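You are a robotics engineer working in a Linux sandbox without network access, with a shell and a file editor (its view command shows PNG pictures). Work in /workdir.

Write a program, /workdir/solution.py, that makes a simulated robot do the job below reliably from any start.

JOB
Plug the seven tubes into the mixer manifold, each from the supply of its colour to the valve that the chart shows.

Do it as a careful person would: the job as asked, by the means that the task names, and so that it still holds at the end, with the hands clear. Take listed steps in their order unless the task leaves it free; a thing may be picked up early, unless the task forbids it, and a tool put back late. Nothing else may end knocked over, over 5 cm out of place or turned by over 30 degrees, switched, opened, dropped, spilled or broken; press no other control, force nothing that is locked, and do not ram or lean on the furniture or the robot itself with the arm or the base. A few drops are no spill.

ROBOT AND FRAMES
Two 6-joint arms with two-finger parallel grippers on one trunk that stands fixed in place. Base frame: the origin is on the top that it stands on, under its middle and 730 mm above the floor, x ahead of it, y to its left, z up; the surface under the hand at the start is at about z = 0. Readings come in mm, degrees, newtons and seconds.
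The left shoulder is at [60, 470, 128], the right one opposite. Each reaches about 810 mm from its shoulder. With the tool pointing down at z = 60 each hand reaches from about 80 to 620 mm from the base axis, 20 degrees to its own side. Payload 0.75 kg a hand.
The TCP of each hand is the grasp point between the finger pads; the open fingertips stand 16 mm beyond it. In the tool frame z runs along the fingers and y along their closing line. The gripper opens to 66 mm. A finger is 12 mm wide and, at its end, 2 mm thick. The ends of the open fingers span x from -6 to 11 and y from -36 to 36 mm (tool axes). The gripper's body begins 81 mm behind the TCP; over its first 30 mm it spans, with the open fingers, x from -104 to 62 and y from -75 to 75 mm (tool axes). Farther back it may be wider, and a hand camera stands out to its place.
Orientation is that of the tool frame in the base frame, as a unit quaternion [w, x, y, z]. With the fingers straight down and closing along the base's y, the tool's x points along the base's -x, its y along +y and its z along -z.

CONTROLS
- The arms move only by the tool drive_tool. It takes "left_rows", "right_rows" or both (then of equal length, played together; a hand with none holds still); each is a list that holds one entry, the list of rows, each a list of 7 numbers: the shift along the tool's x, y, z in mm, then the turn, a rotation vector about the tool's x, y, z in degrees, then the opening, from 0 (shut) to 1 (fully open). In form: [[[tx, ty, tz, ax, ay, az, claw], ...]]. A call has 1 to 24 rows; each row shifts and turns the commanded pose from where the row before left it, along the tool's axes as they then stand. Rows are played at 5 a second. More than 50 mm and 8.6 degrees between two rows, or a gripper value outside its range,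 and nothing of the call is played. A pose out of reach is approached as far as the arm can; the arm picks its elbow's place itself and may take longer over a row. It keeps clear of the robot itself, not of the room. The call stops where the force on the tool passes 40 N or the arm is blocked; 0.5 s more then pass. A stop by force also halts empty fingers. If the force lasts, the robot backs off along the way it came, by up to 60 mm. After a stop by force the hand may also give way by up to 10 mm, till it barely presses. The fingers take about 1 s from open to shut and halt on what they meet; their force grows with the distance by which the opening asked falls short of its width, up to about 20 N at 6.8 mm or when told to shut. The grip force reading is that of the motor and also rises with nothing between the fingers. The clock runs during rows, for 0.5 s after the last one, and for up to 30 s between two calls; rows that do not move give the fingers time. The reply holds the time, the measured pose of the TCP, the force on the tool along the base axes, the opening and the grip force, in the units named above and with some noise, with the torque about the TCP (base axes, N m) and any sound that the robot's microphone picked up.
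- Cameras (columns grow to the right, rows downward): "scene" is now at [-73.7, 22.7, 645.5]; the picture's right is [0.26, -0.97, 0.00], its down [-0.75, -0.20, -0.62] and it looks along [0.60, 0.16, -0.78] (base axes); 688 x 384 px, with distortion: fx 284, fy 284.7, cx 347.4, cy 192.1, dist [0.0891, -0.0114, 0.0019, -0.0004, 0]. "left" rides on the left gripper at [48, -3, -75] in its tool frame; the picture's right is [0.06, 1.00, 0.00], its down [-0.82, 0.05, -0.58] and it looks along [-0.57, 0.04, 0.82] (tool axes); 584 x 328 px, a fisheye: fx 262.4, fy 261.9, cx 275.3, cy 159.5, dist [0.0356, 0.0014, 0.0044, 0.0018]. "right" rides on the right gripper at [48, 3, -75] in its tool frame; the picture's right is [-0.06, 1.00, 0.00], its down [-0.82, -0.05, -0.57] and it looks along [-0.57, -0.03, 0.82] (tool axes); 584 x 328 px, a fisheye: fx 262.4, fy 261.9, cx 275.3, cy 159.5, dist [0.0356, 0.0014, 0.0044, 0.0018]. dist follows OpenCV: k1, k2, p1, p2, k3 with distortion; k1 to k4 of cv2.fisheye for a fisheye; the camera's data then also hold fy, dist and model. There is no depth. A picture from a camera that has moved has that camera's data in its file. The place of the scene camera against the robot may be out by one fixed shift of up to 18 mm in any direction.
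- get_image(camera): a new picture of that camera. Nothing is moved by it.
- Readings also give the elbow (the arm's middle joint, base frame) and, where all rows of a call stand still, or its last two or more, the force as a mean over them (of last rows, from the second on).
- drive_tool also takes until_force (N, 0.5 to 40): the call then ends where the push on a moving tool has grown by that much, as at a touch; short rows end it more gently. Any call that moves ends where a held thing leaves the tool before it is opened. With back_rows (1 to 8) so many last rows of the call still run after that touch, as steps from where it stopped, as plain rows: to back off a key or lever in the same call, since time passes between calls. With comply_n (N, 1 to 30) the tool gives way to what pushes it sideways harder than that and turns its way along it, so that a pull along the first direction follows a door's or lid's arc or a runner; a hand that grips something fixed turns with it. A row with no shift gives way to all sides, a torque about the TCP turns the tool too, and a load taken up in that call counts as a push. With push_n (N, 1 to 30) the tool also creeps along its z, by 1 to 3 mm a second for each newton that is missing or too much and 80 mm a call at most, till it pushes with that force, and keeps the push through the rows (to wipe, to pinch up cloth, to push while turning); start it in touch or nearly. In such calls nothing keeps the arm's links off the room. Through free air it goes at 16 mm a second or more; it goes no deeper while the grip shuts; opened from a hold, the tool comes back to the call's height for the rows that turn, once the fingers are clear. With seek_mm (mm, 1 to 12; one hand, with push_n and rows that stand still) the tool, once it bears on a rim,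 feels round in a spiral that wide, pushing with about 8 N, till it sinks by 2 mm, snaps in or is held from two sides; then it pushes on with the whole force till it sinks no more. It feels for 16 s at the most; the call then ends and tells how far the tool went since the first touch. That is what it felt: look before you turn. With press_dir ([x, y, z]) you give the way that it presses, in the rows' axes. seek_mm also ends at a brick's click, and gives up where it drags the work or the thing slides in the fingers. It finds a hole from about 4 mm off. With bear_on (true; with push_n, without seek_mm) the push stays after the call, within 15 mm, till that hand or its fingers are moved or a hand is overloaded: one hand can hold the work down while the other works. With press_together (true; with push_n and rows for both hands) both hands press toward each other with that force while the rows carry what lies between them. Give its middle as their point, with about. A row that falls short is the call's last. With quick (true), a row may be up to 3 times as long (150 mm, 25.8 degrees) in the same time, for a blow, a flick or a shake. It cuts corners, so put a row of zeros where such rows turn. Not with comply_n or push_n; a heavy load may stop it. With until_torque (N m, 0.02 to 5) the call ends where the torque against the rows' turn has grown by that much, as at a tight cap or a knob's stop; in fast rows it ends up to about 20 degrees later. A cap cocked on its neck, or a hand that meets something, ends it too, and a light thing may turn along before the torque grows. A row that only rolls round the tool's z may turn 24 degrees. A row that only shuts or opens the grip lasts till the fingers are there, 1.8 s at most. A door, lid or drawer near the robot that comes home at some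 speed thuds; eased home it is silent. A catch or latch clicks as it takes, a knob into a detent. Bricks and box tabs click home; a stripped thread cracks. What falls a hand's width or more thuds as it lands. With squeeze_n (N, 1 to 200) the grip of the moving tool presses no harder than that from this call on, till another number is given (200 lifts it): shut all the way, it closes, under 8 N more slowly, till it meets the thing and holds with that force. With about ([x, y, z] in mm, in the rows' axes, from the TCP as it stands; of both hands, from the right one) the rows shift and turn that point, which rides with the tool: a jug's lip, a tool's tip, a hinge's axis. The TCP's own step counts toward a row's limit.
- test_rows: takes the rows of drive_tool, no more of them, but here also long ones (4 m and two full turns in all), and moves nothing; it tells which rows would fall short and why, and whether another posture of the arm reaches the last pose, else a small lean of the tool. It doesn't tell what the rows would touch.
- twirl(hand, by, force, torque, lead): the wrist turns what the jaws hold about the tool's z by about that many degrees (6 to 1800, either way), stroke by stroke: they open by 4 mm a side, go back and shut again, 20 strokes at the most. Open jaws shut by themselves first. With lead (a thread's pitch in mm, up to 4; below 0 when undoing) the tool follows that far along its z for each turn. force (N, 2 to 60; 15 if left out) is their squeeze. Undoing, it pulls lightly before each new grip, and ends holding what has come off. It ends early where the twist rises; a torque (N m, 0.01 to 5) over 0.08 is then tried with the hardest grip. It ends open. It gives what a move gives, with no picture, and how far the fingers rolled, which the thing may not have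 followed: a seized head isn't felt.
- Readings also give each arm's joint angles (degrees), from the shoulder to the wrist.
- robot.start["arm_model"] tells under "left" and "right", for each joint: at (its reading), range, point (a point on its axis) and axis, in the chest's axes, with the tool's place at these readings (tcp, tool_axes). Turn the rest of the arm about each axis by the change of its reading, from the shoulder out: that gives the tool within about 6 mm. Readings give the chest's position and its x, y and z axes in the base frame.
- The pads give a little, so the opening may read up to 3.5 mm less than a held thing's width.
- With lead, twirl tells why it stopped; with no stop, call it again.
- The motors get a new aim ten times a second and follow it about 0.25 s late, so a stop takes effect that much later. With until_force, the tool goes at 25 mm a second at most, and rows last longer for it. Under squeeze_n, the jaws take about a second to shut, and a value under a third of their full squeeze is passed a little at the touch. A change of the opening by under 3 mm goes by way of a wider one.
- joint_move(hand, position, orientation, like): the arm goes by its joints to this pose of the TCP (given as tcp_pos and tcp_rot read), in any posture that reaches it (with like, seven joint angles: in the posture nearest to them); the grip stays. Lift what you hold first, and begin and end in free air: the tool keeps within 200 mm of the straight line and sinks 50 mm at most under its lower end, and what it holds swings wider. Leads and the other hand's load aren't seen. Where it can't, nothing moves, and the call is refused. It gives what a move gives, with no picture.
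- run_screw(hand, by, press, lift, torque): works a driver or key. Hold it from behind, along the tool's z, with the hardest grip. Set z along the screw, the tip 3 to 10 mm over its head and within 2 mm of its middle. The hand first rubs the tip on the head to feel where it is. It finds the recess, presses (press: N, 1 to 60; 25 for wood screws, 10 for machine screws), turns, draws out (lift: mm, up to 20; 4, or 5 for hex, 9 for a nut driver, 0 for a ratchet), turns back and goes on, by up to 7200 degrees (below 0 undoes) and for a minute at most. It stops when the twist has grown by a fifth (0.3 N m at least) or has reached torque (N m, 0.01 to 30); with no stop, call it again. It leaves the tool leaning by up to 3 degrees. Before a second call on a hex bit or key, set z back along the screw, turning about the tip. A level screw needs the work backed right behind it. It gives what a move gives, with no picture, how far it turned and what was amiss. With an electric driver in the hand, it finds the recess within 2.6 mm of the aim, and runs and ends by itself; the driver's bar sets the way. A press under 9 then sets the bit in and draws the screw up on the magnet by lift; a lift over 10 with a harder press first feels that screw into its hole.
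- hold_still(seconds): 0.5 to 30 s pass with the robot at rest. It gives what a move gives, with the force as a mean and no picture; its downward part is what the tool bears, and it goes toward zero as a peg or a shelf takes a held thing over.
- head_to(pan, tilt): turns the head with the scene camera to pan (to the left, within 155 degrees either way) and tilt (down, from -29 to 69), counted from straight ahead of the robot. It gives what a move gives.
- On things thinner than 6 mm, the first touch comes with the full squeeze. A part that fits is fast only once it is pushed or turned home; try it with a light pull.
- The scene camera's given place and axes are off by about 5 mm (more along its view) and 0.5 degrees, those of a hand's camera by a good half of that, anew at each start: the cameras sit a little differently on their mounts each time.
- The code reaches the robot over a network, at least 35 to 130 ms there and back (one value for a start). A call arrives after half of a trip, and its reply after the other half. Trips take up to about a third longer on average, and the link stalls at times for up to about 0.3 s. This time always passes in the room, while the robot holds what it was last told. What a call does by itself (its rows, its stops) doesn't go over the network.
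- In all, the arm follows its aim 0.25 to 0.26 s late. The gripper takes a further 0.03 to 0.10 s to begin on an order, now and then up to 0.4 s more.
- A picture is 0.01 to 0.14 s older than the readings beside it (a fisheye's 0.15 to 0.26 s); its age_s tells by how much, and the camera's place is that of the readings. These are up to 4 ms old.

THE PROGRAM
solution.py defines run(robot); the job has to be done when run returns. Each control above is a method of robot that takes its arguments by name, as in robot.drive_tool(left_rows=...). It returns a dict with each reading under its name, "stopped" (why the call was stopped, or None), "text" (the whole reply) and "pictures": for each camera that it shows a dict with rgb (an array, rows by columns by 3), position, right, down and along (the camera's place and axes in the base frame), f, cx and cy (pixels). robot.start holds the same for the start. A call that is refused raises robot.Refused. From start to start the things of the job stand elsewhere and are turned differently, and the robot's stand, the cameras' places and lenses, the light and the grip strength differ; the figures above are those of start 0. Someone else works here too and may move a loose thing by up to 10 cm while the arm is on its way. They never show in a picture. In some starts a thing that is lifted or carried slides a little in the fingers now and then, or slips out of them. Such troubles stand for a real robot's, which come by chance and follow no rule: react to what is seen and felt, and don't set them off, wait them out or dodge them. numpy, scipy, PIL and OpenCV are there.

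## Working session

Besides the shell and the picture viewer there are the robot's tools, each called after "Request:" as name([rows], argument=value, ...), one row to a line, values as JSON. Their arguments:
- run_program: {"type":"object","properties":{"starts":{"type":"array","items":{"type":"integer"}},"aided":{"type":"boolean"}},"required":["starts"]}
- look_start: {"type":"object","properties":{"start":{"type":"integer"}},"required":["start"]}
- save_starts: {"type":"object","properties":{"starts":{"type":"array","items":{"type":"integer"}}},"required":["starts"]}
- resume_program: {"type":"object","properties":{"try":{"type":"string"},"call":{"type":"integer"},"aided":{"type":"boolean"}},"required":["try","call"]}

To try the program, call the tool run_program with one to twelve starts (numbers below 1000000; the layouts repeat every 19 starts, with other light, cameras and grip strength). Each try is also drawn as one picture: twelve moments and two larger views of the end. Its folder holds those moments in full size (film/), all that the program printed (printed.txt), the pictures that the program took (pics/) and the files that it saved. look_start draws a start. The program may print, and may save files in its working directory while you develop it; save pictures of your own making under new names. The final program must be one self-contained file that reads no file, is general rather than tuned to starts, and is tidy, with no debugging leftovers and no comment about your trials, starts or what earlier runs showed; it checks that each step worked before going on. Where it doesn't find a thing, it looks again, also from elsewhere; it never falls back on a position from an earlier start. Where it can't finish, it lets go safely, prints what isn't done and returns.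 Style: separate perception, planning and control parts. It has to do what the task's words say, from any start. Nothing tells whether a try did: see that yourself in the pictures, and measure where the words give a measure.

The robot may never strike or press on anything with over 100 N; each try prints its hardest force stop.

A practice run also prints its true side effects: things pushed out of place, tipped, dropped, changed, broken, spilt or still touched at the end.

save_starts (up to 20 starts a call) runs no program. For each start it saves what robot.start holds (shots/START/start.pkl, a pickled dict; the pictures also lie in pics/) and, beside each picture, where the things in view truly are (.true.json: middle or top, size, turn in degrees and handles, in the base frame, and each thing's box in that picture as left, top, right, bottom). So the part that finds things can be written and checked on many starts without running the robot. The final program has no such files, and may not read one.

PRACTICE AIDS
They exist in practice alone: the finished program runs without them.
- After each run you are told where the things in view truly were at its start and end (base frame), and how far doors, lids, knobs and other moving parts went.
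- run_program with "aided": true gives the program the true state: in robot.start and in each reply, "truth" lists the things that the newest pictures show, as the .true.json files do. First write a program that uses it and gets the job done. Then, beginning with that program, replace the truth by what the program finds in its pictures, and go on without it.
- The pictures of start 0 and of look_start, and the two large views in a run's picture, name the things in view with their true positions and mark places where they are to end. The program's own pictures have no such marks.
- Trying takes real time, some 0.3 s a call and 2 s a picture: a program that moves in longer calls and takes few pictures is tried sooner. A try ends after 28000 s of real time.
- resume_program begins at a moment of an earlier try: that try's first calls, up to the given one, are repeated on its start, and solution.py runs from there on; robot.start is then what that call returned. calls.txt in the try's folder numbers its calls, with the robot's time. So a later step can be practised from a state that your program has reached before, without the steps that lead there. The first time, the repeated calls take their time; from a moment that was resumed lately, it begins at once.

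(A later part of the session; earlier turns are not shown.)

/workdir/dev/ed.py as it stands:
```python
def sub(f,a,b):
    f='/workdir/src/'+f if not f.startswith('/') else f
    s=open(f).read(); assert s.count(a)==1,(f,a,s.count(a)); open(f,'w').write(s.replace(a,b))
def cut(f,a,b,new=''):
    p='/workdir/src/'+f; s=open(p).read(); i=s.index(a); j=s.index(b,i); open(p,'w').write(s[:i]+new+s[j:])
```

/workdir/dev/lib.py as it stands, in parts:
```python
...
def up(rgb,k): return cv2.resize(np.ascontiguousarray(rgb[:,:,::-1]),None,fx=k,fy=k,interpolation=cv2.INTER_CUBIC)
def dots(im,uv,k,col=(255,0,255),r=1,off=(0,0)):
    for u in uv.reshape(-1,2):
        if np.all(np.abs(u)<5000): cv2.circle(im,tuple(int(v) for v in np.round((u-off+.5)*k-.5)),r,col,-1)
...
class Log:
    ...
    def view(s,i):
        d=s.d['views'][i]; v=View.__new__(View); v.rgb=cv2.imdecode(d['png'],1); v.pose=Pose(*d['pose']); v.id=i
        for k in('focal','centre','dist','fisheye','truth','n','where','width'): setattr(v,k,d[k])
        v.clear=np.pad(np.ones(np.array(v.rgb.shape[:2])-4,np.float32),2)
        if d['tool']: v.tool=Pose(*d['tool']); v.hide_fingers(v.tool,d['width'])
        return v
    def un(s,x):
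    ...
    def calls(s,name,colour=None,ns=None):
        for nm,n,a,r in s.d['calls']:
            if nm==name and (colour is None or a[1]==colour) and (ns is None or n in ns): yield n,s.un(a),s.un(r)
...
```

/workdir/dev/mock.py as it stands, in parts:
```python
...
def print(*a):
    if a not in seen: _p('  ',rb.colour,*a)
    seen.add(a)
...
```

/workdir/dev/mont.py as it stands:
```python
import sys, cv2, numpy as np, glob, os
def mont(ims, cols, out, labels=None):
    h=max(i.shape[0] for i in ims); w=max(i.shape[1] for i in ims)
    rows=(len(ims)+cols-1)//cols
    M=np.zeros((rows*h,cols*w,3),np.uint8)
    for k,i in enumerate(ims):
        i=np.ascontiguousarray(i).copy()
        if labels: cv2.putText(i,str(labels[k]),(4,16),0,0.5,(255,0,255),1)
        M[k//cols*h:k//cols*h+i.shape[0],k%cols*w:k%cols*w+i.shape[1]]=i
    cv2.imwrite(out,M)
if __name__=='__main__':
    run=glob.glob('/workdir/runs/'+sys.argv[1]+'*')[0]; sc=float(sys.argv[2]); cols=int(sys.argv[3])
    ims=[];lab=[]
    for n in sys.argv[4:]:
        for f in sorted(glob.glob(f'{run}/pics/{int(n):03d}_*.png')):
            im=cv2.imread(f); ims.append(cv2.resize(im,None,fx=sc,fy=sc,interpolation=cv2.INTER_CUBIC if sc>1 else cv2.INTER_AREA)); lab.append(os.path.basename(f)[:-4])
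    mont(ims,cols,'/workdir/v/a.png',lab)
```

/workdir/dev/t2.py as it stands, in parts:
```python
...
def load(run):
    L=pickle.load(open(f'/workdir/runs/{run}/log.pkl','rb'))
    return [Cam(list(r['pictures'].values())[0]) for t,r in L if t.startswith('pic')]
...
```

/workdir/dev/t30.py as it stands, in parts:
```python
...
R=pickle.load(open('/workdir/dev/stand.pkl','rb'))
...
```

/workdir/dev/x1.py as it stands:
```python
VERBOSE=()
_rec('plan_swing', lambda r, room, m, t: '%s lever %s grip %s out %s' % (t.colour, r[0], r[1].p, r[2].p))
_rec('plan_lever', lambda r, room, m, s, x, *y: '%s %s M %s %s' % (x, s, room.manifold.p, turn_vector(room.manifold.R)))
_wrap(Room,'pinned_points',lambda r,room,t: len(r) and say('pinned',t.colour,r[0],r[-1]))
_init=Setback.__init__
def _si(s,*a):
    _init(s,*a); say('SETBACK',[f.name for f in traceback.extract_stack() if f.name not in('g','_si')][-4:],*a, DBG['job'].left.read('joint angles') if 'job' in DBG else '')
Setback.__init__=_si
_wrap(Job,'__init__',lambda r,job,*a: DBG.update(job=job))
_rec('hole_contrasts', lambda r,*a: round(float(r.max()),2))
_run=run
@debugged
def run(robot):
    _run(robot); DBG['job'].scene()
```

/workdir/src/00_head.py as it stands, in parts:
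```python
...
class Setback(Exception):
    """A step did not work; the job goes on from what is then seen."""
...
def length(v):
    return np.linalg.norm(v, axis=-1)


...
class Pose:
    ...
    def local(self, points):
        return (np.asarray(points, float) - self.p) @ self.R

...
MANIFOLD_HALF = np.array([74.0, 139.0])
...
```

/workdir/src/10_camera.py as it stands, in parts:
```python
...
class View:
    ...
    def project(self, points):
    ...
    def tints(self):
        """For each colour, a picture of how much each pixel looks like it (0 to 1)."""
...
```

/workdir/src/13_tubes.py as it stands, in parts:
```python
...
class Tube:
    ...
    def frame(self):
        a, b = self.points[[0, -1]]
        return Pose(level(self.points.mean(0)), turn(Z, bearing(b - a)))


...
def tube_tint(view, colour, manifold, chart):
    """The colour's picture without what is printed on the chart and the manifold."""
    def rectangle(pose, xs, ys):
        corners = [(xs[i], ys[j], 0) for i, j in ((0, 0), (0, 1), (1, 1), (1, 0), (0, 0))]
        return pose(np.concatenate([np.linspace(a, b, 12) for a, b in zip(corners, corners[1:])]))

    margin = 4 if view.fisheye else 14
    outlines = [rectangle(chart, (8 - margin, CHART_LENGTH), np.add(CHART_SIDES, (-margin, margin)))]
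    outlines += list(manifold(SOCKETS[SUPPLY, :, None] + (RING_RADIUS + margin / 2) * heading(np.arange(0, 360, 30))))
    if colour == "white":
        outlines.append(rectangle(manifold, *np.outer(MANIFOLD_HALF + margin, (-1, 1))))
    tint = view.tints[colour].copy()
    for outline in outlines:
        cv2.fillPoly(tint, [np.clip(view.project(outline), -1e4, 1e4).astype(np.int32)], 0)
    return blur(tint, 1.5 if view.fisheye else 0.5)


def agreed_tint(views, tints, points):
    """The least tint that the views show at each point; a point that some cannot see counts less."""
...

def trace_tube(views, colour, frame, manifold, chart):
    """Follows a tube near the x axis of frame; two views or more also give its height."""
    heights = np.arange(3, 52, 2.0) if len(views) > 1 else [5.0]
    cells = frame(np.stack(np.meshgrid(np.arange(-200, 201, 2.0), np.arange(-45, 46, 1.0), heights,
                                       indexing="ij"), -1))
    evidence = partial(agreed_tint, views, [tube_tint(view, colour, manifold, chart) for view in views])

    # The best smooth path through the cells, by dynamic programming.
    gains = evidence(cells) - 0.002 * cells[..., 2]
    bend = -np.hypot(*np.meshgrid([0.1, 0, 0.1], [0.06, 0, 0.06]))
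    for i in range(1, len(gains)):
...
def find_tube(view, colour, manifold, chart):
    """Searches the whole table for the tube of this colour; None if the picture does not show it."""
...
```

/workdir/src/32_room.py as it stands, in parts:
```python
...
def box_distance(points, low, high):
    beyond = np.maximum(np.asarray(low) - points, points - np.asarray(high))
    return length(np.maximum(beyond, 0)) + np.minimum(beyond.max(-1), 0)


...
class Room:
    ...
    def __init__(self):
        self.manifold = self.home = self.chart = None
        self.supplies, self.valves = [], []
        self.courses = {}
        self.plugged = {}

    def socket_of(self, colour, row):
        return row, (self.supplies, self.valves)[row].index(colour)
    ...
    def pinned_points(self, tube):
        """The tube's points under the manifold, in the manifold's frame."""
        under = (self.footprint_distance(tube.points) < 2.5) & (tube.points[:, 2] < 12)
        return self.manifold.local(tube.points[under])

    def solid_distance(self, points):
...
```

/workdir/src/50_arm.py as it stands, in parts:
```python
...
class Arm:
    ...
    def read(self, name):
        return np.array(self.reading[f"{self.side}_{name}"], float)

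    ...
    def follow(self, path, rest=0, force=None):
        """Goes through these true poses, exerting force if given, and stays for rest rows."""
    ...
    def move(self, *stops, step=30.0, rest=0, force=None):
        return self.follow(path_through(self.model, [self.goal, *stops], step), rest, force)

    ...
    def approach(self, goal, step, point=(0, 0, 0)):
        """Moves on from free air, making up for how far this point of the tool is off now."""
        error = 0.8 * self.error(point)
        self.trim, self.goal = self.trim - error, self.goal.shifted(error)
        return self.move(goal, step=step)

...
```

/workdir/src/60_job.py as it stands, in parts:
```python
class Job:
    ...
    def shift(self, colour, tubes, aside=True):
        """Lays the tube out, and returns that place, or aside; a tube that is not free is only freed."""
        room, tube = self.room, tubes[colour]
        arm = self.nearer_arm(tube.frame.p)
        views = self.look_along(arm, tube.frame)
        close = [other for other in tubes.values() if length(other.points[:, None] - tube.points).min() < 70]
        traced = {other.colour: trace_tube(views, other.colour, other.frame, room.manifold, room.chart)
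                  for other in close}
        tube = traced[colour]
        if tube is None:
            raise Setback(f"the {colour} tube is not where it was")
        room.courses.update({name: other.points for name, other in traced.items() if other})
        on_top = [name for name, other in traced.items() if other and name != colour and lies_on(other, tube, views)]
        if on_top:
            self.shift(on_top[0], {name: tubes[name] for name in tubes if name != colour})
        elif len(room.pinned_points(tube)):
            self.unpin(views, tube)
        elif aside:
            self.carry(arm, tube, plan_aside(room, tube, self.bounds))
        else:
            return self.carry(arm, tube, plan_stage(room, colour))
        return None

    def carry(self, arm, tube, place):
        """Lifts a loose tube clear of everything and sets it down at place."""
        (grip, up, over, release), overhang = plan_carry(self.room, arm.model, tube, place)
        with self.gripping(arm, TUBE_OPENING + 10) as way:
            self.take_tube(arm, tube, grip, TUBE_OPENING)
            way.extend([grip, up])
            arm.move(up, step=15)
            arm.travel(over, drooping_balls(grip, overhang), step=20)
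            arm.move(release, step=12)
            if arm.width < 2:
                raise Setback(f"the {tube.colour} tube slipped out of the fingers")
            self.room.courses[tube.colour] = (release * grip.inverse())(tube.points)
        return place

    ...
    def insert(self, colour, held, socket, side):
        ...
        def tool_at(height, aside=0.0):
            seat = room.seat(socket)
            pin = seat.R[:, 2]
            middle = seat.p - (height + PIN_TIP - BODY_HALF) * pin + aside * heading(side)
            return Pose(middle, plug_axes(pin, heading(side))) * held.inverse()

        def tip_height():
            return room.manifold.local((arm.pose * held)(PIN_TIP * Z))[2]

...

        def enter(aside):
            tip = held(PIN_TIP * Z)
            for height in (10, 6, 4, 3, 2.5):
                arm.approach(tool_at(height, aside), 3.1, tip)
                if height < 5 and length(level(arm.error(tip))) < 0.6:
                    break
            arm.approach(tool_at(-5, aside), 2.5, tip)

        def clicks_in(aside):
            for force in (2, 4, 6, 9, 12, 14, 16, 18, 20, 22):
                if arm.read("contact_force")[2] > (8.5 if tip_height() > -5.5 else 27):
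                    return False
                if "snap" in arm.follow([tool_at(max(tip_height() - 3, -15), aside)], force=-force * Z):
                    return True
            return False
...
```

```bash
cd /workdir && python3 - <<'E'
exec(open('dev/ed.py').read())
sub('13_tubes.py','''    if colour == "white":
        outlines.append(rectangle(manifold, *np.outer(MANIFOLD_HALF + margin, (-1, 1))))
    tint = view.tints[colour].copy()
    for outline in outlines:
        cv2.fillPoly(tint, [np.clip(view.project(outline), -1e4, 1e4).astype(np.int32)], 0)
''','''    tint = view.tints[colour].copy()
    for outline in outlines:
        paint_over(outline, 0)
    if colour == "white":
        # White is printed all over the manifold, so a white tube there is only a faint chance.
        paint_over(rectangle(manifold, *np.outer(MANIFOLD_HALF + margin, (-1, 1))), 0.09)
''')
sub('13_tubes.py','''    margin = 4 if view.fisheye else 14
''','''    def paint_over(outline, value):
        cv2.fillPoly(tint, [np.clip(view.project(outline), -1e4, 1e4).astype(np.int32)], value)

    margin = 4 if view.fisheye else 14
''')
sub('13_tubes.py','''def trace_tube(views, colour, frame, manifold, chart):
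    """Follows a tube near the x axis of frame; two views or more also give its height."""
    heights = np.arange(3, 52, 2.0)''','''def trace_tube(views, colour, frame, manifold, chart, top=52):
    """Follows a tube near the x axis of frame; two views or more also give its height, up to top."""
    heights = np.arange(3, top, 2.0)''')
sub('32_room.py','''        self.plugged = {}
''','''        self.plugged = {}
        self.carried = set()
''')
sub('32_room.py','''        return self.manifold.local(tube.points[under])
''','''        return self.manifold.local(tube.points[under & (tube.colour not in self.carried)])

    def highest(self, colour):
        """How high a loose tube can lie; one that has slipped from the hand may lean on those that stand."""
        return 170 if colour in self.carried and self.plugged else 52
''')
sub('60_job.py','''        traced = {other.colour: trace_tube(views, other.colour, other.frame, room.manifold, room.chart)
                  for other in close}
''','''        traced = {other.colour: trace_tube(views, other.colour, other.frame, room.manifold, room.chart,
                                           room.highest(other.colour)) for other in close}
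''')
sub('60_job.py','''            arm.move(up, step=15)
''','''            arm.move(up, step=15)
            self.room.carried.add(tube.colour)
''')
sub('60_job.py','''            arm.approach(tool_at(-5, aside), 2.5, tip)

        def clicks_in(aside):
            for force in (2, 4, 6, 9, 12, 14, 16, 18, 20, 22):
                if arm.read("contact_force")[2] > (8.5 if tip_height() > -5.5 else 27):
                    return False
                if "snap" in arm.follow([tool_at(max(tip_height() - 3, -15), aside)], force=-force * Z):
''','''            drag = np.clip(arm.read("contact_force")[2] - 4, 0, 6)
            arm.approach(tool_at(-5, aside), 2.5, tip)
            return drag

        def clicks_in(aside, drag):
            for force in (2, 4, 6, 9, 12, 14, 16, 18, 20, 22):
                if arm.read("contact_force")[2] > (8.5 + drag if tip_height() > -5.5 else 27):
                    return False
                if "snap" in arm.follow([tool_at(max(tip_height() - 3, -15), aside)], force=-(force + drag) * Z):
''')
sub('60_job.py','''            enter(aside)
            if clicks_in(aside):''','''            if clicks_in(aside, enter(aside)):''')
sub('60_job.py','''        def enter(aside):
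''','''        def enter(aside):
            """Lowers the pin into the hole; returns how hard other tubes hold the hand up."""
''')
E
cat > dev/t71.py <<'E'
exec(open('dev/lib.py').read())
import time
ims=[];lab=[]
for run,c,lo,hi in (('054_start2','white',746,764),('054_start2','white',1080,1097),('054_start11','white',714,731),('054_start9','white',700,720),('054_start5','yellow',680,688),('054_start9','blue',190,198)):
    L=Log(run)
    n,a,r=[x for x in L.calls('trace_tube',c,range(lo,hi+1)) if len(x[1][0])==2][-1]
    sc=[x for x in L.calls('trace_tube',c,range(lo-8,n)) if len(x[1][0])==1][-1][1]; T=find_tube(sc[0][0],c,*sc[3:5])
    t0=time.time(); r=trace_tube(a[0],c,T.frame,a[3],a[4],170)
    print(run,'%.1f'%(time.time()-t0),r.points[[0,60,-1]].round().tolist(),'seen',r.seen[::15].round(1),[t['centre'] for t in a[0][0].truth if t['name'].startswith(c)])
    v=a[0][0]; im=up(v.rgb,1); dots(im,v.project(r.points[::2]),1); ims.append(im[:,100:460].copy()); lab.append(f'{run} {n}')
mont(ims,3,'v/a.png',lab)
E
python3 dev/t71.py
```

```text
054_start2 1.4 [[177.0, 276.0, 9.0], [288.0, 297.0, 16.0], [399.0, 322.0, 3.0]] seen [1.  0.9 0.8 0.9 0.1 0.1 0.1 0. ] [[292.0, 294.0, 33.0], [411.0, 317.0, 39.0], [174.0, 277.0, 9.0]]
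054_start2 1.3 [[111.0, 167.0, 9.0], [226.0, 168.0, 25.0], [336.0, 177.0, 3.0]] seen [1.  0.9 0.9 0.9 0.6 0.1 0.1 0.1] [[228.0, 158.0, 32.0], [345.0, 128.0, 40.0], [109.0, 168.0, 9.0]]
054_start11 1.3 [[96.0, 51.0, 5.0], [209.0, 88.0, 14.0], [312.0, 130.0, 4.0]] seen [1.  0.8 0.8 0.9 0.9 0.6 0.5 0.3] [[216.0, 92.0, 17.0], [326.0, 138.0, 43.0], [102.0, 53.0, 7.0]]Traceback (most recent call last):
  File "/workdir/dev/t71.py", line 7, in <module>
    sc=[x for x in L.calls('trace_tube',c,range(lo-8,n)) if len(x[1][0])==1][-1][1]; T=find_tube(sc[0][0],c,*sc[3:5])
       ~~~~~~~~~~~~~~~~~~~~~~~~~~~~~~~~~~~~~~~~~~~~~~~~~~~~~~~~~~~~~~~~~~~~~^^^^
IndexError: list index out of range
```

View /workdir/v/a.png

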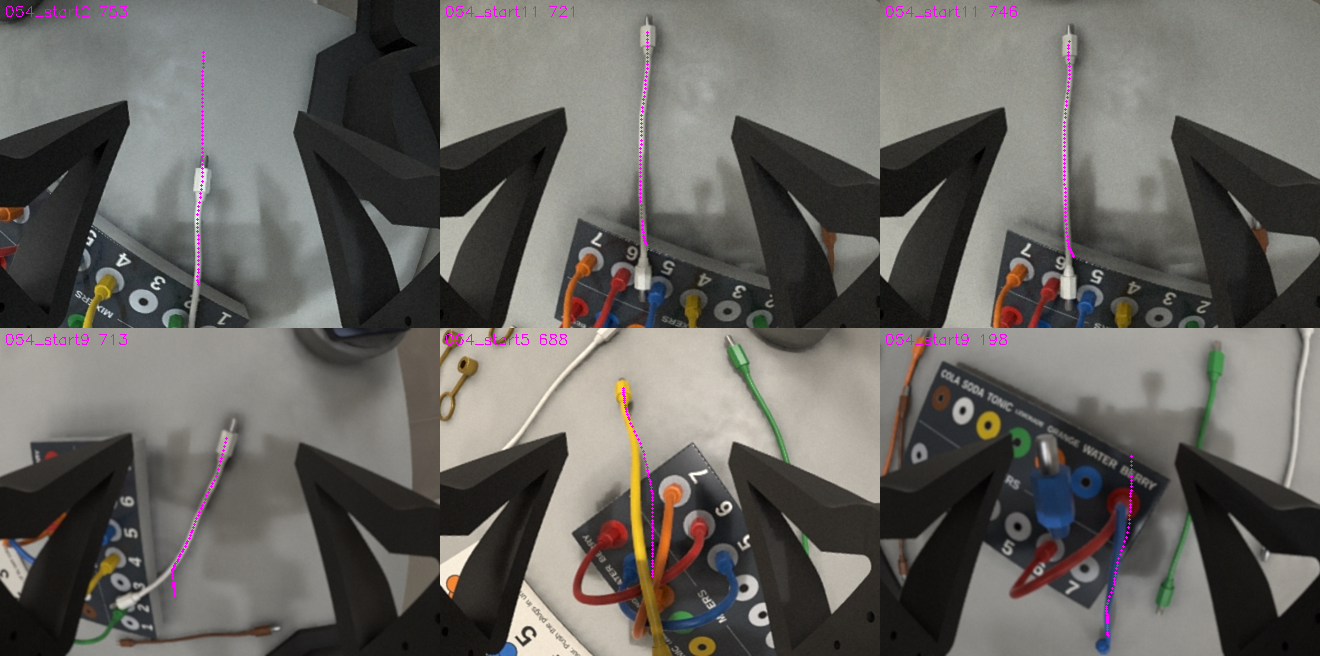

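```bash
cd /workdir && sed -i 's/range(lo-8,n)/range(lo-25,n)/; s/^    v=a\[0\]\[0\]; im.*/    room=list(L.calls("plan_carry",None,range(n+1)))[-1][1][0]; K=Kinematics(shot(0),"left" if r.frame.p[1]>0 else "right"); S,o=plan_carry(room,K,r,plan_stage(room,c)); print("   tips",S[0](FINGERTIP).round(),o); v=a[0][0]; im=up(v.rgb,1); dots(im,v.project(r.points[::2]),1); dots(im,v.project(S[0](FINGERTIP)+7*Z),1,(0,0,0),3); ims.append(im[:,100:460].copy()); lab.append(f"{run} {n}")/' dev/t71.py; python3 dev/t71.py | cut -c1-220
```

```text
054_start2 1.6 [[177.0, 276.0, 9.0], [288.0, 297.0, 16.0], [399.0, 322.0, 3.0]] seen [1.  0.9 0.8 0.9 0.1 0.1 0.1 0. ] [[292.0, 294.0, 33.0], [411.0, 317.0, 39.0], [174.0, 277.0, 9.0]]
   tips [240. 285.  15.] 174
054_start2 1.5 [[111.0, 167.0, 9.0], [226.0, 168.0, 25.0], [336.0, 177.0, 3.0]] seen [1.  0.9 0.9 0.9 0.6 0.1 0.1 0.1] [[228.0, 158.0, 32.0], [345.0, 128.0, 40.0], [109.0, 168.0, 9.0]]
   tips [198. 168.  24.] 150
054_start11 1.5 [[96.0, 51.0, 5.0], [209.0, 88.0, 14.0], [312.0, 130.0, 4.0]] seen [1.  0.8 0.8 0.9 0.9 0.6 0.5 0.3] [[216.0, 92.0, 17.0], [326.0, 138.0, 43.0], [102.0, 53.0, 7.0]]
   tips [209.  88.   7.] 120
054_start9 1.4 [[173.0, 206.0, 3.0], [272.0, 249.0, 23.0], [381.0, 269.0, 3.0]] seen [0.  0.  0.8 0.8 0.1 0.1 0.1 0.1] [[213.0, 193.0, 14.0], [306.0, 257.0, 44.0], [139.0, 98.0, 7.0]]
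   tips [231. 223.  10.] 174
054_start5 1.3 [[204.0, -45.0, 11.0], [233.0, 38.0, 92.0], [295.0, 99.0, 43.0]] seen [1.  1.  1.  1.  1.  0.1 0.  0. ] [[231.0, 47.0, 96.0], [199.0, -39.0, 16.0], [270.0, 140.0, 163.0]]
   tips [233.  38.  85.] 120
054_start9 1.6 [[177.0, 46.0, 7.0], [281.0, 60.0, 47.0], [375.0, 73.0, 19.0]] seen [1.  1.  0.9 0.  0.9 0.9 0.  0. ] [[264.0, 57.0, 67.0]]
   tips [292.  61.  45.] 132
```

View /workdir/v/a.png

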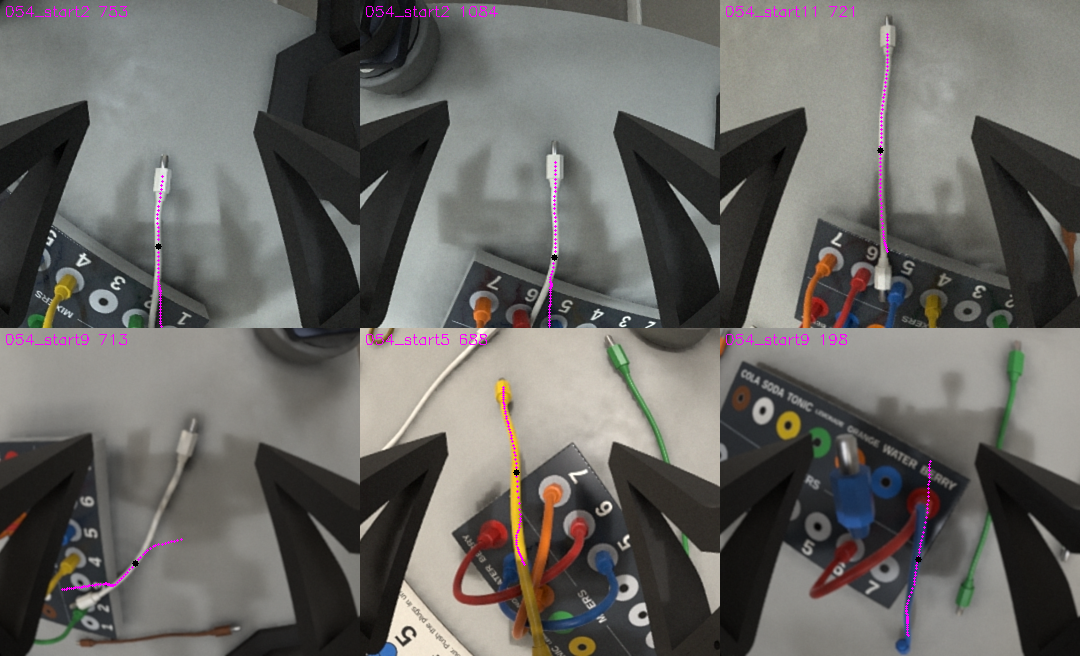

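```bash
cd /workdir && cat > dev/t72.py <<'E'
exec(open('dev/lib.py').read())
E=[]
for d in sorted(glob.glob('runs/04[12]_*')+glob.glob('runs/05[34]_*')):
    L=Log(os.path.basename(d))
    for nm,n,a,r in L.d['calls']:
        if nm=='trace_tube' and len(a[0])==2 and r and abs(a[2][1][0]/10-round(a[2][1][0]/10))<1e-9:
            T=L.un(r); P=L.un(a[2]); M=L.un(a[3]); f=T.frame
            e=[length(f.p-P.p),abs(f.R[:,0]@P.R[:,1]),box_distance(M.local(T.points)[:,:2],-MANIFOLD_HALF,MANIFOLD_HALF).min(),T.points[:,2].max(),np.mean(T.seen>.2)]; E.append(e)
            if e[2]<25 or e[0]>35 or e[1]>.2: print(L.name,n,a[1],np.array(e))
print(len(E)); print(np.percentile(E,[0,2,50,98,100],axis=0))
E
python3 dev/t72.py
```

```text
041_start1147 80 red [  5.32   0.22 131.97  11.     1.  ]
041_start1147 576 brown [  5.28   0.24 111.76  12.83   1.  ]
041_start1339 60 red [ 6.27  0.2  56.72  7.    1.  ]
041_start1339 566 brown [ 6.06  0.21 58.1   9.    1.  ]
041_start1530 155 blue [  9.71   0.24 129.71   9.     1.  ]
041_start1530 483 white [  2.85   0.2  109.51  18.09   1.  ]
041_start1721 408 yellow [ 2.5   0.21 97.68  9.    1.  ]
041_start190 58 red [  5.61   0.22 136.77  13.     1.  ]
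041_start190 224 orange [  2.74   0.21 139.25  15.     1.  ]
041_start190 586 brown [  1.64   0.23 136.07  13.     1.  ]
041_start1912 259 orange [  4.15   0.22 123.77  11.     1.  ]
041_start1912 424 yellow [  2.41   0.21 124.35   9.     1.  ]
041_start2105 396 yellow [  2.19   0.2  109.96   5.     1.  ]
041_start2105 562 brown [  2.05   0.22 110.09   5.     1.  ]
041_start2296 58 red [ 0.79  0.23 95.37 11.    1.  ]
041_start2296 402 yellow [ 2.33  0.21 96.01  9.    1.  ]
041_start2296 567 brown [ 6.89  0.24 93.2   7.    1.  ]
041_start381 509 white [ 3.69  0.21 74.12  8.99  1.  ]
041_start573 394 yellow [  4.77   0.2  136.81   9.     1.  ]
041_start573 558 brown [  8.21   0.21 135.31  11.     1.  ]
041_start764 578 brown [ 12.84   0.22 108.95  13.     1.  ]
041_start956 60 red [  0.65   0.2  154.26  13.     1.  ]
041_start956 396 yellow [  5.86   0.22 151.19   9.     1.  ]
041_start956 564 brown [  4.67   0.22 154.01  15.     1.  ]
042_start103 427 green [ 4.02  0.24 90.97  9.    1.  ]
042_start103 517 yellow [ 5.33  0.2  86.97 13.    1.  ]
042_start141 140 red [ 4.53  0.23 58.33 17.    1.  ]
042_start141 274 blue [ 6.24  0.21 66.92 15.    1.  ]
042_start141 538 yellow [ 8.7   0.22 59.48 13.    1.  ]
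042_start160 172 red [ 0.81  0.22 88.54 13.    1.  ]
042_start160 605 yellow [ 5.66  0.21 71.26 11.    1.  ]
042_start179 142 red [ 2.03  0.22 63.44 15.    1.  ]
042_start179 561 yellow [ 5.87  0.2  56.68 11.    1.  ]
042_start179 737 brown [ 7.78  0.25 52.27 14.18  1.  ]
042_start198 261 blue [ 5.02  0.2  52.83 11.    1.  ]
042_start198 696 brown [ 3.94  0.22 63.46 13.    0.99]
042_start36 116 red [  3.72   0.22 142.73   9.     1.  ]
042_start37 238 orange [ 5.88  0.2  93.16  7.    1.  ]
042_start37 599 brown [ 3.42  0.21 86.08 11.    1.  ]
042_start71 182 red [ 1.84  0.21 73.83  9.    1.  ]
042_start71 569 yellow [ 2.45  0.22 77.84 15.    1.  ]
042_start90 186 red [ 2.03  0.21 65.99 11.    1.  ]
053_start10789 57 red [ 2.47  0.2  95.02  7.    1.  ]
053_start10789 597 brown [ 1.26  0.24 96.85  9.    1.  ]
053_start3042 737 brown [  2.54   0.22 118.59  11.     1.  ]
054_start0 59 red [  5.19   0.2  133.82  13.     1.  ]
054_start0 313 orange [  6.14   0.23 136.86  15.     1.  ]
054_start0 733 brown [  6.53   0.23 134.89  15.     1.  ]
054_start1 784 brown [ 9.14  0.23 66.5  10.32  1.  ]
054_start11 471 green [ 5.02  0.22 90.15  9.    1.  ]
054_start11 561 yellow [ 5.81  0.21 92.56 11.    1.  ]
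054_start11 805 brown [13.76  0.26 85.24 11.    1.  ]
054_start17 122 red [  0.77   0.21 142.21  11.     1.  ]
054_start17 823 brown [  5.42   0.2  126.88  13.     1.  ]
054_start2 1046 white [51.39  0.06 26.93 18.15  0.22]
054_start5 59 red [ 5.64  0.27 40.5   8.93  1.  ]
054_start5 712 white [12.56  0.24 28.34 31.14  0.8 ]
054_start7 380 orange [  6.58   0.2  136.14   9.     1.  ]
054_start9 713 white [72.2   0.3  22.55 14.93  0.78]
249
[[  0.53   0.    22.55   5.     0.22]
 [  0.77   0.01  40.39   5.     0.98]
 [  5.19   0.16  85.62   9.     1.  ]
 [ 13.78   0.24 154.02  18.23   1.  ]
 [ 72.2    0.3  200.37  31.14   1.  ]]
```

```bash
cd /workdir && python3 - <<'E'
exec(open('dev/ed.py').read())
sub('60_job.py','''        if tube is None:
            raise Setback(f"the {colour} tube is not where it was laid")''','''        if tube is None or length(tube.frame.p - place.p) > 40:
            raise Setback(f"the {colour} tube is not where it was laid")''')
E
sed -i "s/^    for kind in ('carry', 'raise', 'arch'): .*/    FAULTS['raise'] = [0] + [round(float(r.uniform(0.5, 0.97) * k), 2) for k in r.permutation([1, 1, 1, 0, 0, 0, 0, 0])]/" dev/x7.py; bash dev/build.sh dev/dbg.py dev/x1.py dev/x7.py; rm -rf keep/src_055; cp -r src keep/src_055; cat dev/fin.py
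cat > dev/fs.sh <<'E'
for d in runs/$1; do echo "== $d"; grep -E "FAULT|SETBACK|Not done|All seven" $d/printed.txt | sed -E "s/\[ *-?[0-9.]+ +[-0-9. ]+\]$//; s/SETBACK \[.*'([a-z_]+)'\]/\1/; s/^\[([0-9]+) [0-9]+\]/\1/; s/ the / /; s/'//g; s/ out of the fingers//; s/see_held //;s/ are plugged.*//" | cut -c1-130 | head -24 | tr '\n' ';'; echo; done
E
```

```text
2023 solution.py
# final close-up and scene picture of each run, from pics/
import glob,sys,cv2,numpy as np,os
sys.path.append('/workdir/dev')
from mont import mont
ims=[];lab=[]
for d in sorted(glob.glob('/workdir/runs/'+sys.argv[1]),key=lambda d:int(d.split('start')[-1])):
    a=cv2.imread(sorted(glob.glob(d+'/pics/*_left.png'))[-1])[0:170,120:440]
    b=cv2.imread(sorted(glob.glob(d+'/pics/*_scene.png'))[-1])[130:250,250:400]
    ims.append(np.hstack([a,cv2.resize(b,(212,170),interpolation=cv2.INTER_CUBIC)])); lab.append(d.split('start')[-1])
mont(ims,3,'/workdir/v/a.png',lab)
```

Request:
run_program(starts=[2,3,5,9,11,13], aided=true)

```text
start 2: the program ran to its end; ended at 1358 s after 867 calls; force stops 0; side effects: none; picture: runs/055_start2/film.png
truly, at the start (base frame, mm): brown tube middle [285.0, 392.0, 24.0]; brown plug middle [223.0, 496.0, 8.0], turned -149.0 degrees; brown plug middle [345.0, 287.0, 42.0], turned -151.0 degrees; white tube middle [340.0, -124.0, 5.0]; white plug middle [221.0, -99.0, 7.0], turned 78.0 degrees; white plug middle [460.0, -149.0, 7.0], turned 78.0 degrees; yellow tube middle [305.0, 405.0, 11.0]; yellow plug middle [199.0, 345.0, 8.0], turned -61.0 degrees; yellow plug middle [410.0, 467.0, 7.0], turned -59.0 degrees; green tube middle [389.0, 1.0, 5.0]; green plug middle [267.0, 5.0, 7.0], turned 88.0 degrees; green plug middle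 [510.0, -3.0, 7.0], turned 88.0 degrees; orange tube middle [367.0, 387.0, 6.0]; orange plug middle [245.0, 392.0, 8.0], turned -4.0 degrees; orange plug middle [489.0, 375.0, 8.0], turned 174.0 degrees; blue tube middle [288.0, -24.0, 5.0]
truly, at the end (base frame, mm): brown tube middle [383.0, 269.0, 105.0]; brown plug middle [415.0, 308.0, 41.0], turned -178.0 degrees; brown plug middle [349.0, 227.0, 40.0], turned -7.0 degrees; white tube middle [379.0, 285.0, 105.0]; white plug middle [419.0, 270.0, 40.0], turned 179.0 degrees; white plug middle [343.0, 302.0, 40.0], turned 11.0 degrees; yellow tube middle [389.0, 212.0, 106.0]; yellow plug middle [352.0, 189.0, 41.0], turned 144.0 degrees; yellow plug middle [421.0, 232.0, 40.0], turned 1.0 degrees; green tube middle [388.0, 231.0, 103.0]; green plug middle [424.0, 195.0, 40.0], turned -137.0 degrees; green plug middle [346.0, 264.0, 40.0], turned -16.0 degrees; orange tube middle [395.0, 118.0, 105.0]; orange plug middle [361.0, 76.0, 40.0], turned -175.0 degrees; orange plug middle [427.0, 156.0, 40.0], turned 3.0 degrees; blue tube middle [389.0, 134.0, 105.0]

start 3: the program ran to its end; ended at 1232 s after 785 calls; force stops 0; side effects: none; picture: runs/055_start3/film.png
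truly, at the start (base frame, mm): brown tube middle [302.0, 408.0, 5.0]; brown plug middle [181.0, 394.0, 7.0], turned 97.0 degrees; brown plug middle [424.0, 422.0, 7.0], turned 97.0 degrees; white tube middle [412.0, -128.0, 5.0]; white plug middle [297.0, -168.0, 7.0], turned 109.0 degrees; white plug middle [527.0, -87.0, 7.0], turned 109.0 degrees; yellow tube middle [307.0, 505.0, 5.0]; yellow plug middle [186.0, 494.0, 7.0], turned 95.0 degrees; yellow plug middle [428.0, 519.0, 7.0], turned 97.0 degrees; green tube middle [279.0, 23.0, 5.0]; green plug middle [160.0, 47.0, 7.0], turned 78.0 degrees; green plug middle [399.0, -2.0, 7.0], turned 78.0 degrees; orange tube middle [366.0, 357.0, 5.0]; orange plug middle [246.0, 335.0, 7.0], turned 100.0 degrees; orange plug middle [486.0, 379.0, 7.0], turned 100.0 degrees; blue tube middle [351.0, -54.0, 5.0]
truly, at the end (base frame, mm): brown tube middle [425.0, 268.0, 105.0]; brown plug middle [384.0, 235.0, 40.0], turned -160.0 degrees; brown plug middle [464.0, 301.0, 41.0], turned -24.0 degrees; white tube middle [423.0, 286.0, 105.0]; white plug middle [460.0, 264.0, 40.0], turned 155.0 degrees; white plug middle [392.0, 310.0, 40.0], turned 30.0 degrees; yellow tube middle [418.0, 213.0, 106.0]; yellow plug middle [378.0, 197.0, 40.0], turned -123.0 degrees; yellow plug middle [455.0, 226.0, 40.0], turned -32.0 degrees; green tube middle [422.0, 231.0, 103.0]; green plug middle [450.0, 189.0, 41.0], turned 144.0 degrees; green plug middle [388.0, 272.0, 40.0], turned 43.0 degrees; orange tube middle [405.0, 119.0, 105.0]; orange plug middle [365.0, 84.0, 40.0], turned -156.0 degrees; orange plug middle [445.0, 150.0, 41.0], turned -38.0 degrees; blue tube middle [402.0, 136.0, 105.0]

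start 5: the program ran to its end; ended at 1711 s after 1033 calls; force stops 0; side effects: mx tube cola a is still touched; picture: runs/055_start5/film.png
truly, at the start (base frame, mm): brown tube middle [194.0, 357.0, 6.0]; brown plug middle [82.0, 309.0, 7.0], turned 115.0 degrees; brown plug middle [310.0, 397.0, 7.0], turned 109.0 degrees; white tube middle [284.0, -105.0, 5.0]; white plug middle [162.0, -110.0, 7.0], turned 92.0 degrees; white plug middle [406.0, -101.0, 7.0], turned 92.0 degrees; yellow tube middle [322.0, 554.0, 5.0]; yellow plug middle [201.0, 569.0, 7.0], turned 83.0 degrees; yellow plug middle [443.0, 539.0, 7.0], turned 83.0 degrees; green tube middle [238.0, 20.0, 5.0]; green plug middle [116.0, 35.0, 7.0], turned 83.0 degrees; green plug middle [359.0, 6.0, 7.0], turned 83.0 degrees; orange tube middle [206.0, 354.0, 9.0]; orange plug middle [84.0, 346.0, 8.0], turned 95.0 degrees; orange plug middle [328.0, 357.0, 8.0], turned 90.0 degrees; blue tube middle [281.0, -41.0, 5.0]
truly, at the end (base frame, mm): brown tube middle [64.0, 121.0, 26.0]; brown plug middle [47.0, 9.0, 54.0], turned 178.0 degrees; brown plug middle [98.0, 229.0, 8.0], turned 172.0 degrees; white tube middle [179.0, 287.0, 106.0]; white plug middle [219.0, 279.0, 40.0], turned -154.0 degrees; white plug middle [137.0, 290.0, 40.0], turned 31.0 degrees; yellow tube middle [211.0, 219.0, 102.0]; yellow plug middle [177.0, 183.0, 41.0], turned -106.0 degrees; yellow plug middle [232.0, 244.0, 40.0], turned -19.0 degrees; green tube middle [197.0, 231.0, 101.0]; green plug middle [245.0, 208.0, 40.0], turned 22.0 degrees; green plug middle [150.0, 254.0, 40.0], turned -144.0 degrees; orange tube middle [238.0, 126.0, 105.0]; orange plug middle [217.0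, 77.0, 41.0], turned -169.0 degrees; orange plug middle [258.0, 172.0, 40.0], turned 27.0 degrees; blue tube middle [225.0, 141.0, 106.0]

start 9: the program ran to its end; ended at 1781 s after 1177 calls; force stops 1, the hardest at 40 N; side effects: st cup purple was pushed out of place; st leaflet was pushed out of place; picture: runs/055_start9/film.png
truly, at the start (base frame, mm): brown tube middle [268.0, 371.0, 5.0]; brown plug middle [147.0, 356.0, 7.0], turned 97.0 degrees; brown plug middle [389.0, 387.0, 7.0], turned 97.0 degrees; white tube middle [457.0, -84.0, 5.0]; white plug middle [335.0, -87.0, 7.0], turned 91.0 degrees; white plug middle [579.0, -81.0, 7.0], turned 91.0 degrees; yellow tube middle [333.0, 509.0, 5.0]; yellow plug middle [211.0, 511.0, 7.0], turned 89.0 degrees; yellow plug middle [455.0, 506.0, 7.0], turned 89.0 degrees; green tube middle [372.0, 9.0, 5.0]; green plug middle [250.0, 3.0, 7.0], turned 93.0 degrees; green plug middle [493.0, 15.0, 7.0], turned 93.0 degrees; orange tube middle [352.0, 402.0, 5.0]; orange plug middle [232.0, 421.0, 7.0], turned 81.0 degrees; orange plug middle [473.0, 384.0, 7.0], turned 81.0 degrees; blue tube middle [266.0, -49.0, 5.0]
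truly, at the end (base frame, mm): brown tube middle [347.0, 276.0, 80.0]; brown plug middle [309.0, 235.0, 40.0], turned -148.0 degrees; brown plug middle [399.0, 290.0, 40.0], turned -12.0 degrees; white tube middle [360.0, 282.0, 106.0]; white plug middle [389.0, 253.0, 40.0], turned -159.0 degrees; white plug middle [329.0, 308.0, 41.0], turned -53.0 degrees; yellow tube middle [339.0, 210.0, 106.0]; yellow plug middle [299.0, 198.0, 40.0], turned -179.0 degrees; yellow plug middle [379.0, 216.0, 41.0], turned 44.0 degrees; green tube middle [345.0, 224.0, 104.0]; green plug middle [369.0, 180.0, 40.0], turned 86.0 degrees; green plug middle [319.0, 271.0, 41.0], turned 86.0 degrees; orange tube middle [315.0, 117.0, 105.0]; orange plug middle [270.0, 89.0, 40.0], turned -144.0 degrees; orange plug middle [358.0, 142.0, 41.0], turned -41.0 degrees; blue tube middle [313.0, 134.0, 105.0]

start 11: the program ran to its end; ended at 1410 s after 881 calls; force stops 1, the hardest at 40 N; side effects: st cup purple was pushed out of place; picture: runs/055_start11/film.png
truly, at the start (base frame, mm): brown tube middle [319.0, 376.0, 5.0]; brown plug middle [221.0, 303.0, 7.0], turned 127.0 degrees; brown plug middle [418.0, 446.0, 7.0], turned 124.0 degrees; white tube middle [451.0, -126.0, 5.0]; white plug middle [334.0, -92.0, 7.0], turned 74.0 degrees; white plug middle [568.0, -160.0, 7.0], turned 74.0 degrees; yellow tube middle [469.0, 476.0, 5.0]; yellow plug middle [347.0, 475.0, 7.0], turned 90.0 degrees; yellow plug middle [591.0, 476.0, 7.0], turned 90.0 degrees; green tube middle [307.0, 13.0, 5.0]; green plug middle [185.0, 16.0, 7.0], turned 89.0 degrees; green plug middle [429.0, 10.0, 7.0], turned 89.0 degrees; orange tube middle [353.0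, 419.0, 9.0]; orange plug middle [264.0, 502.0, 7.0], turned -134.0 degrees; orange plug middle [449.0, 345.0, 7.0], turned -126.0 degrees; blue tube middle [297.0, -42.0, 5.0]
truly, at the end (base frame, mm): brown tube middle [369.0, 271.0, 104.0]; brown plug middle [334.0, 232.0, 40.0], turned -98.0 degrees; brown plug middle [404.0, 309.0, 41.0], turned -84.0 degrees; white tube middle [372.0, 291.0, 106.0]; white plug middle [406.0, 271.0, 41.0], turned -180.0 degrees; white plug middle [333.0, 307.0, 40.0], turned 27.0 degrees; yellow tube middle [371.0, 215.0, 106.0]; yellow plug middle [335.0, 194.0, 41.0], turned -133.0 degrees; yellow plug middle [406.0, 233.0, 40.0], turned -45.0 degrees; green tube middle [372.0, 233.0, 103.0]; green plug middle [407.0, 195.0, 40.0], turned 134.0 degrees; green plug middle [333.0, 270.0, 40.0], turned 44.0 degrees; orange tube middle [372.0, 119.0, 105.0]; orange plug middle [337.0, 80.0, 40.0], turned -177.0 degrees; orange plug middle [407.0, 157.0, 40.0], turned 2.0 degrees; blue tube middle [368.0, 134.0, 105.0]

start 13: the program ran to its end; ended at 1371 s after 859 calls; force stops 1, the hardest at 51 N; side effects: st cup purple was pushed out of place; st leaflet was pushed out of place; picture: runs/055_start13/film.png
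truly, at the start (base frame, mm): brown tube middle [363.0, 417.0, 5.0]; brown plug middle [241.0, 416.0, 7.0], turned 90.0 degrees; brown plug middle [485.0, 418.0, 7.0], turned 90.0 degrees; white tube middle [324.0, -92.0, 5.0]; white plug middle [202.0, -94.0, 7.0], turned 91.0 degrees; white plug middle [446.0, -90.0, 7.0], turned 91.0 degrees; yellow tube middle [306.0, 489.0, 5.0]; yellow plug middle [187.0, 460.0, 7.0], turned 104.0 degrees; yellow plug middle [424.0, 518.0, 7.0], turned 104.0 degrees; green tube middle [476.0, -20.0, 8.0]; green plug middle [355.0, -27.0, 8.0], turned 92.0 degrees; green plug middle [598.0, -14.0, 7.0], turned 93.0 degrees; orange tube middle [337.0, 346.0, 5.0]; orange plug middle [217.0, 323.0, 7.0], turned 101.0 degrees; orange plug middle [456.0, 370.0, 7.0], turned 101.0 degrees; blue tube middle [326.0, 11.0, 5.0]
truly, at the end (base frame, mm): brown tube middle [361.0, 271.0, 104.0]; brown plug middle [330.0, 228.0, 40.0], turned -135.0 degrees; brown plug middle [394.0, 311.0, 40.0], turned -45.0 degrees; white tube middle [316.0, 283.0, 33.0]; white plug middle [435.0, 304.0, 40.0], turned 107.0 degrees; white plug middle [197.0, 276.0, 9.0], turned 106.0 degrees; yellow tube middle [368.0, 215.0, 106.0]; yellow plug middle [334.0, 190.0, 41.0], turned -171.0 degrees; yellow plug middle [402.0, 235.0, 40.0], turned -44.0 degrees; green tube middle [368.0, 232.0, 103.0]; green plug middle [406.0, 198.0, 40.0], turned 135.0 degrees; green plug middle [326.0, 266.0, 40.0], turned 13.0 degrees; orange tube middle [379.0, 117.0, 105.0]; orange plug middle [346.0, 77.0, 40.0], turned 93.0 degrees; orange plug middle [410.0, 159.0, 40.0], turned 92.0 degrees; blue tube middle [373.0, 134.0, 105.0]
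```

```bash
cd /workdir; bash dev/fs.sh '055*'; grep -l "cup" shots/*/pics/*.true.json | head -3; python3 - <<'E'
import glob,json,collections
D=collections.defaultdict(list)
for f in glob.glob('/workdir/shots/*/pics/*.true.json'):
    j=json.load(open(f)); j=j if isinstance(j,list) else j.get('things',j)
    for t in j: D[t['name']].append(t.get('centre'))
print({k:len(v) for k,v in D.items()})
E
```

```text
== runs/055_start11
243 FAULT (raise, 0.62);250 orange plug slipped ;552 FAULT (raise, 0.91);560 white plug slipped ;598 FAULT (raise, 0.78);606 white plug slipped ;615 travel right hand is not where it was sent ;623 shift white tube is not where it was ;631 plan_carry white tube is out of reach ;733 plan_carry white tube is out of reach ;739 plan_carry white tube is out of reach ;746 shift white tube is not where it was ;756 play right arm fell short: stopped in row 17 (right hand): the force on the tool passed its limit at 40 N (the readings are fr;794 take_plug fingers missed the white plug ;All seven tubes;
== runs/055_start13
369 FAULT (raise, 0.95);377 green plug slipped ;589 FAULT (raise, 0.91);597 white plug slipped ;634 FAULT (raise, 0.85);642 white plug slipped ;650 plan_carry white tube is out of reach ;659 travel right hand is not where it was sent ;669 shift white tube is not where it was ;769 plan_carry white tube is out of reach ;775 plan_carry white tube is out of reach ;783 play right arm fell short: stopped in row 4 (right hand): the force on the tool passed its limit at 51 N (the readings are fro;791 shift white tube is not where it was ;798 plan_carry white tube is out of reach ;814 plan_carry white tube is out of reach ;824 travel right hand is not where it was sent ;834 shift white tube is not where it was ;841 plan_carry white tube is out of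 reach ;848 shift white tube is not where it was ;Not done: white supply, white valve.;
== runs/055_start2
388 FAULT (raise, 0.91);396 green plug slipped ;435 FAULT (raise, 0.63);442 green plug slipped ;757 FAULT (raise, 0.73);765 brown plug slipped ;All seven tubes;
== runs/055_start3
157 FAULT (raise, 0.96);165 blue plug slipped ;539 FAULT (raise, 0.54);546 white plug slipped ;582 FAULT (raise, 0.56);590 white plug slipped ;All seven tubes;
== runs/055_start5
155 FAULT (raise, 0.58);162 blue plug slipped ;631 FAULT (raise, 0.56);638 brown plug slipped ;676 FAULT (raise, 0.72);684 brown plug slipped ;764 sight_manifold manifold is not where it was ;784 find_free_plug brown tube was not seen at its supply ;791 find_free_plug brown tube was not seen at its supply ;797 find_free_plug brown tube was not seen at its supply ;803 find_free_plug brown tube was not seen at its supply ;850 first_in_reach arm cannot bring the plug to its socket ;889 first_in_reach arm cannot bring the plug to its socket ;904 first_in_reach arm cannot bring the plug to its socket ;920 first_in_reach arm cannot bring the plug to its socket ;935 first_in_reach arm cannot bring the plug to its socket ;960 first_in_reach arm cannot bring the plug to its socket ;976 first_in_reach arm cannot bring the plug to its socket ;991 first_in_reach arm cannot bring the plug to its socket ;1006 first_in_reach arm cannot bring the plug to its socket ;1021 first_in_reach arm cannot bring the plug to its socket ;Not done: brown supply, brown valve.;
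== runs/055_start9
441 FAULT (raise, 0.71);449 yellow plug slipped ;572 FAULT (raise, 0.86);580 white plug slipped ;589 shift white tube is not where it was ;597 shift white tube is not where it was ;607 play right arm fell short: stopped in row 24 (right hand): the force on the tool passed its limit at 40 N (the readings are fr;615 plan_carry white tube is out of reach ;644 FAULT (raise, 0.85);652 brown plug slipped ;864 insert white plug did not click in ;949 insert white plug did not click in ;1015 insert white plug did not click in ;1096 insert white plug did not click in ;All seven tubes;
{'brown tube': 60, 'brown plug': 120, 'white tube': 60, 'white plug': 120, 'yellow tube': 60, 'yellow plug': 120, 'green tube': 60, 'green plug': 120, 'orange tube': 60, 'orange plug': 120, 'blue tube': 60}
```

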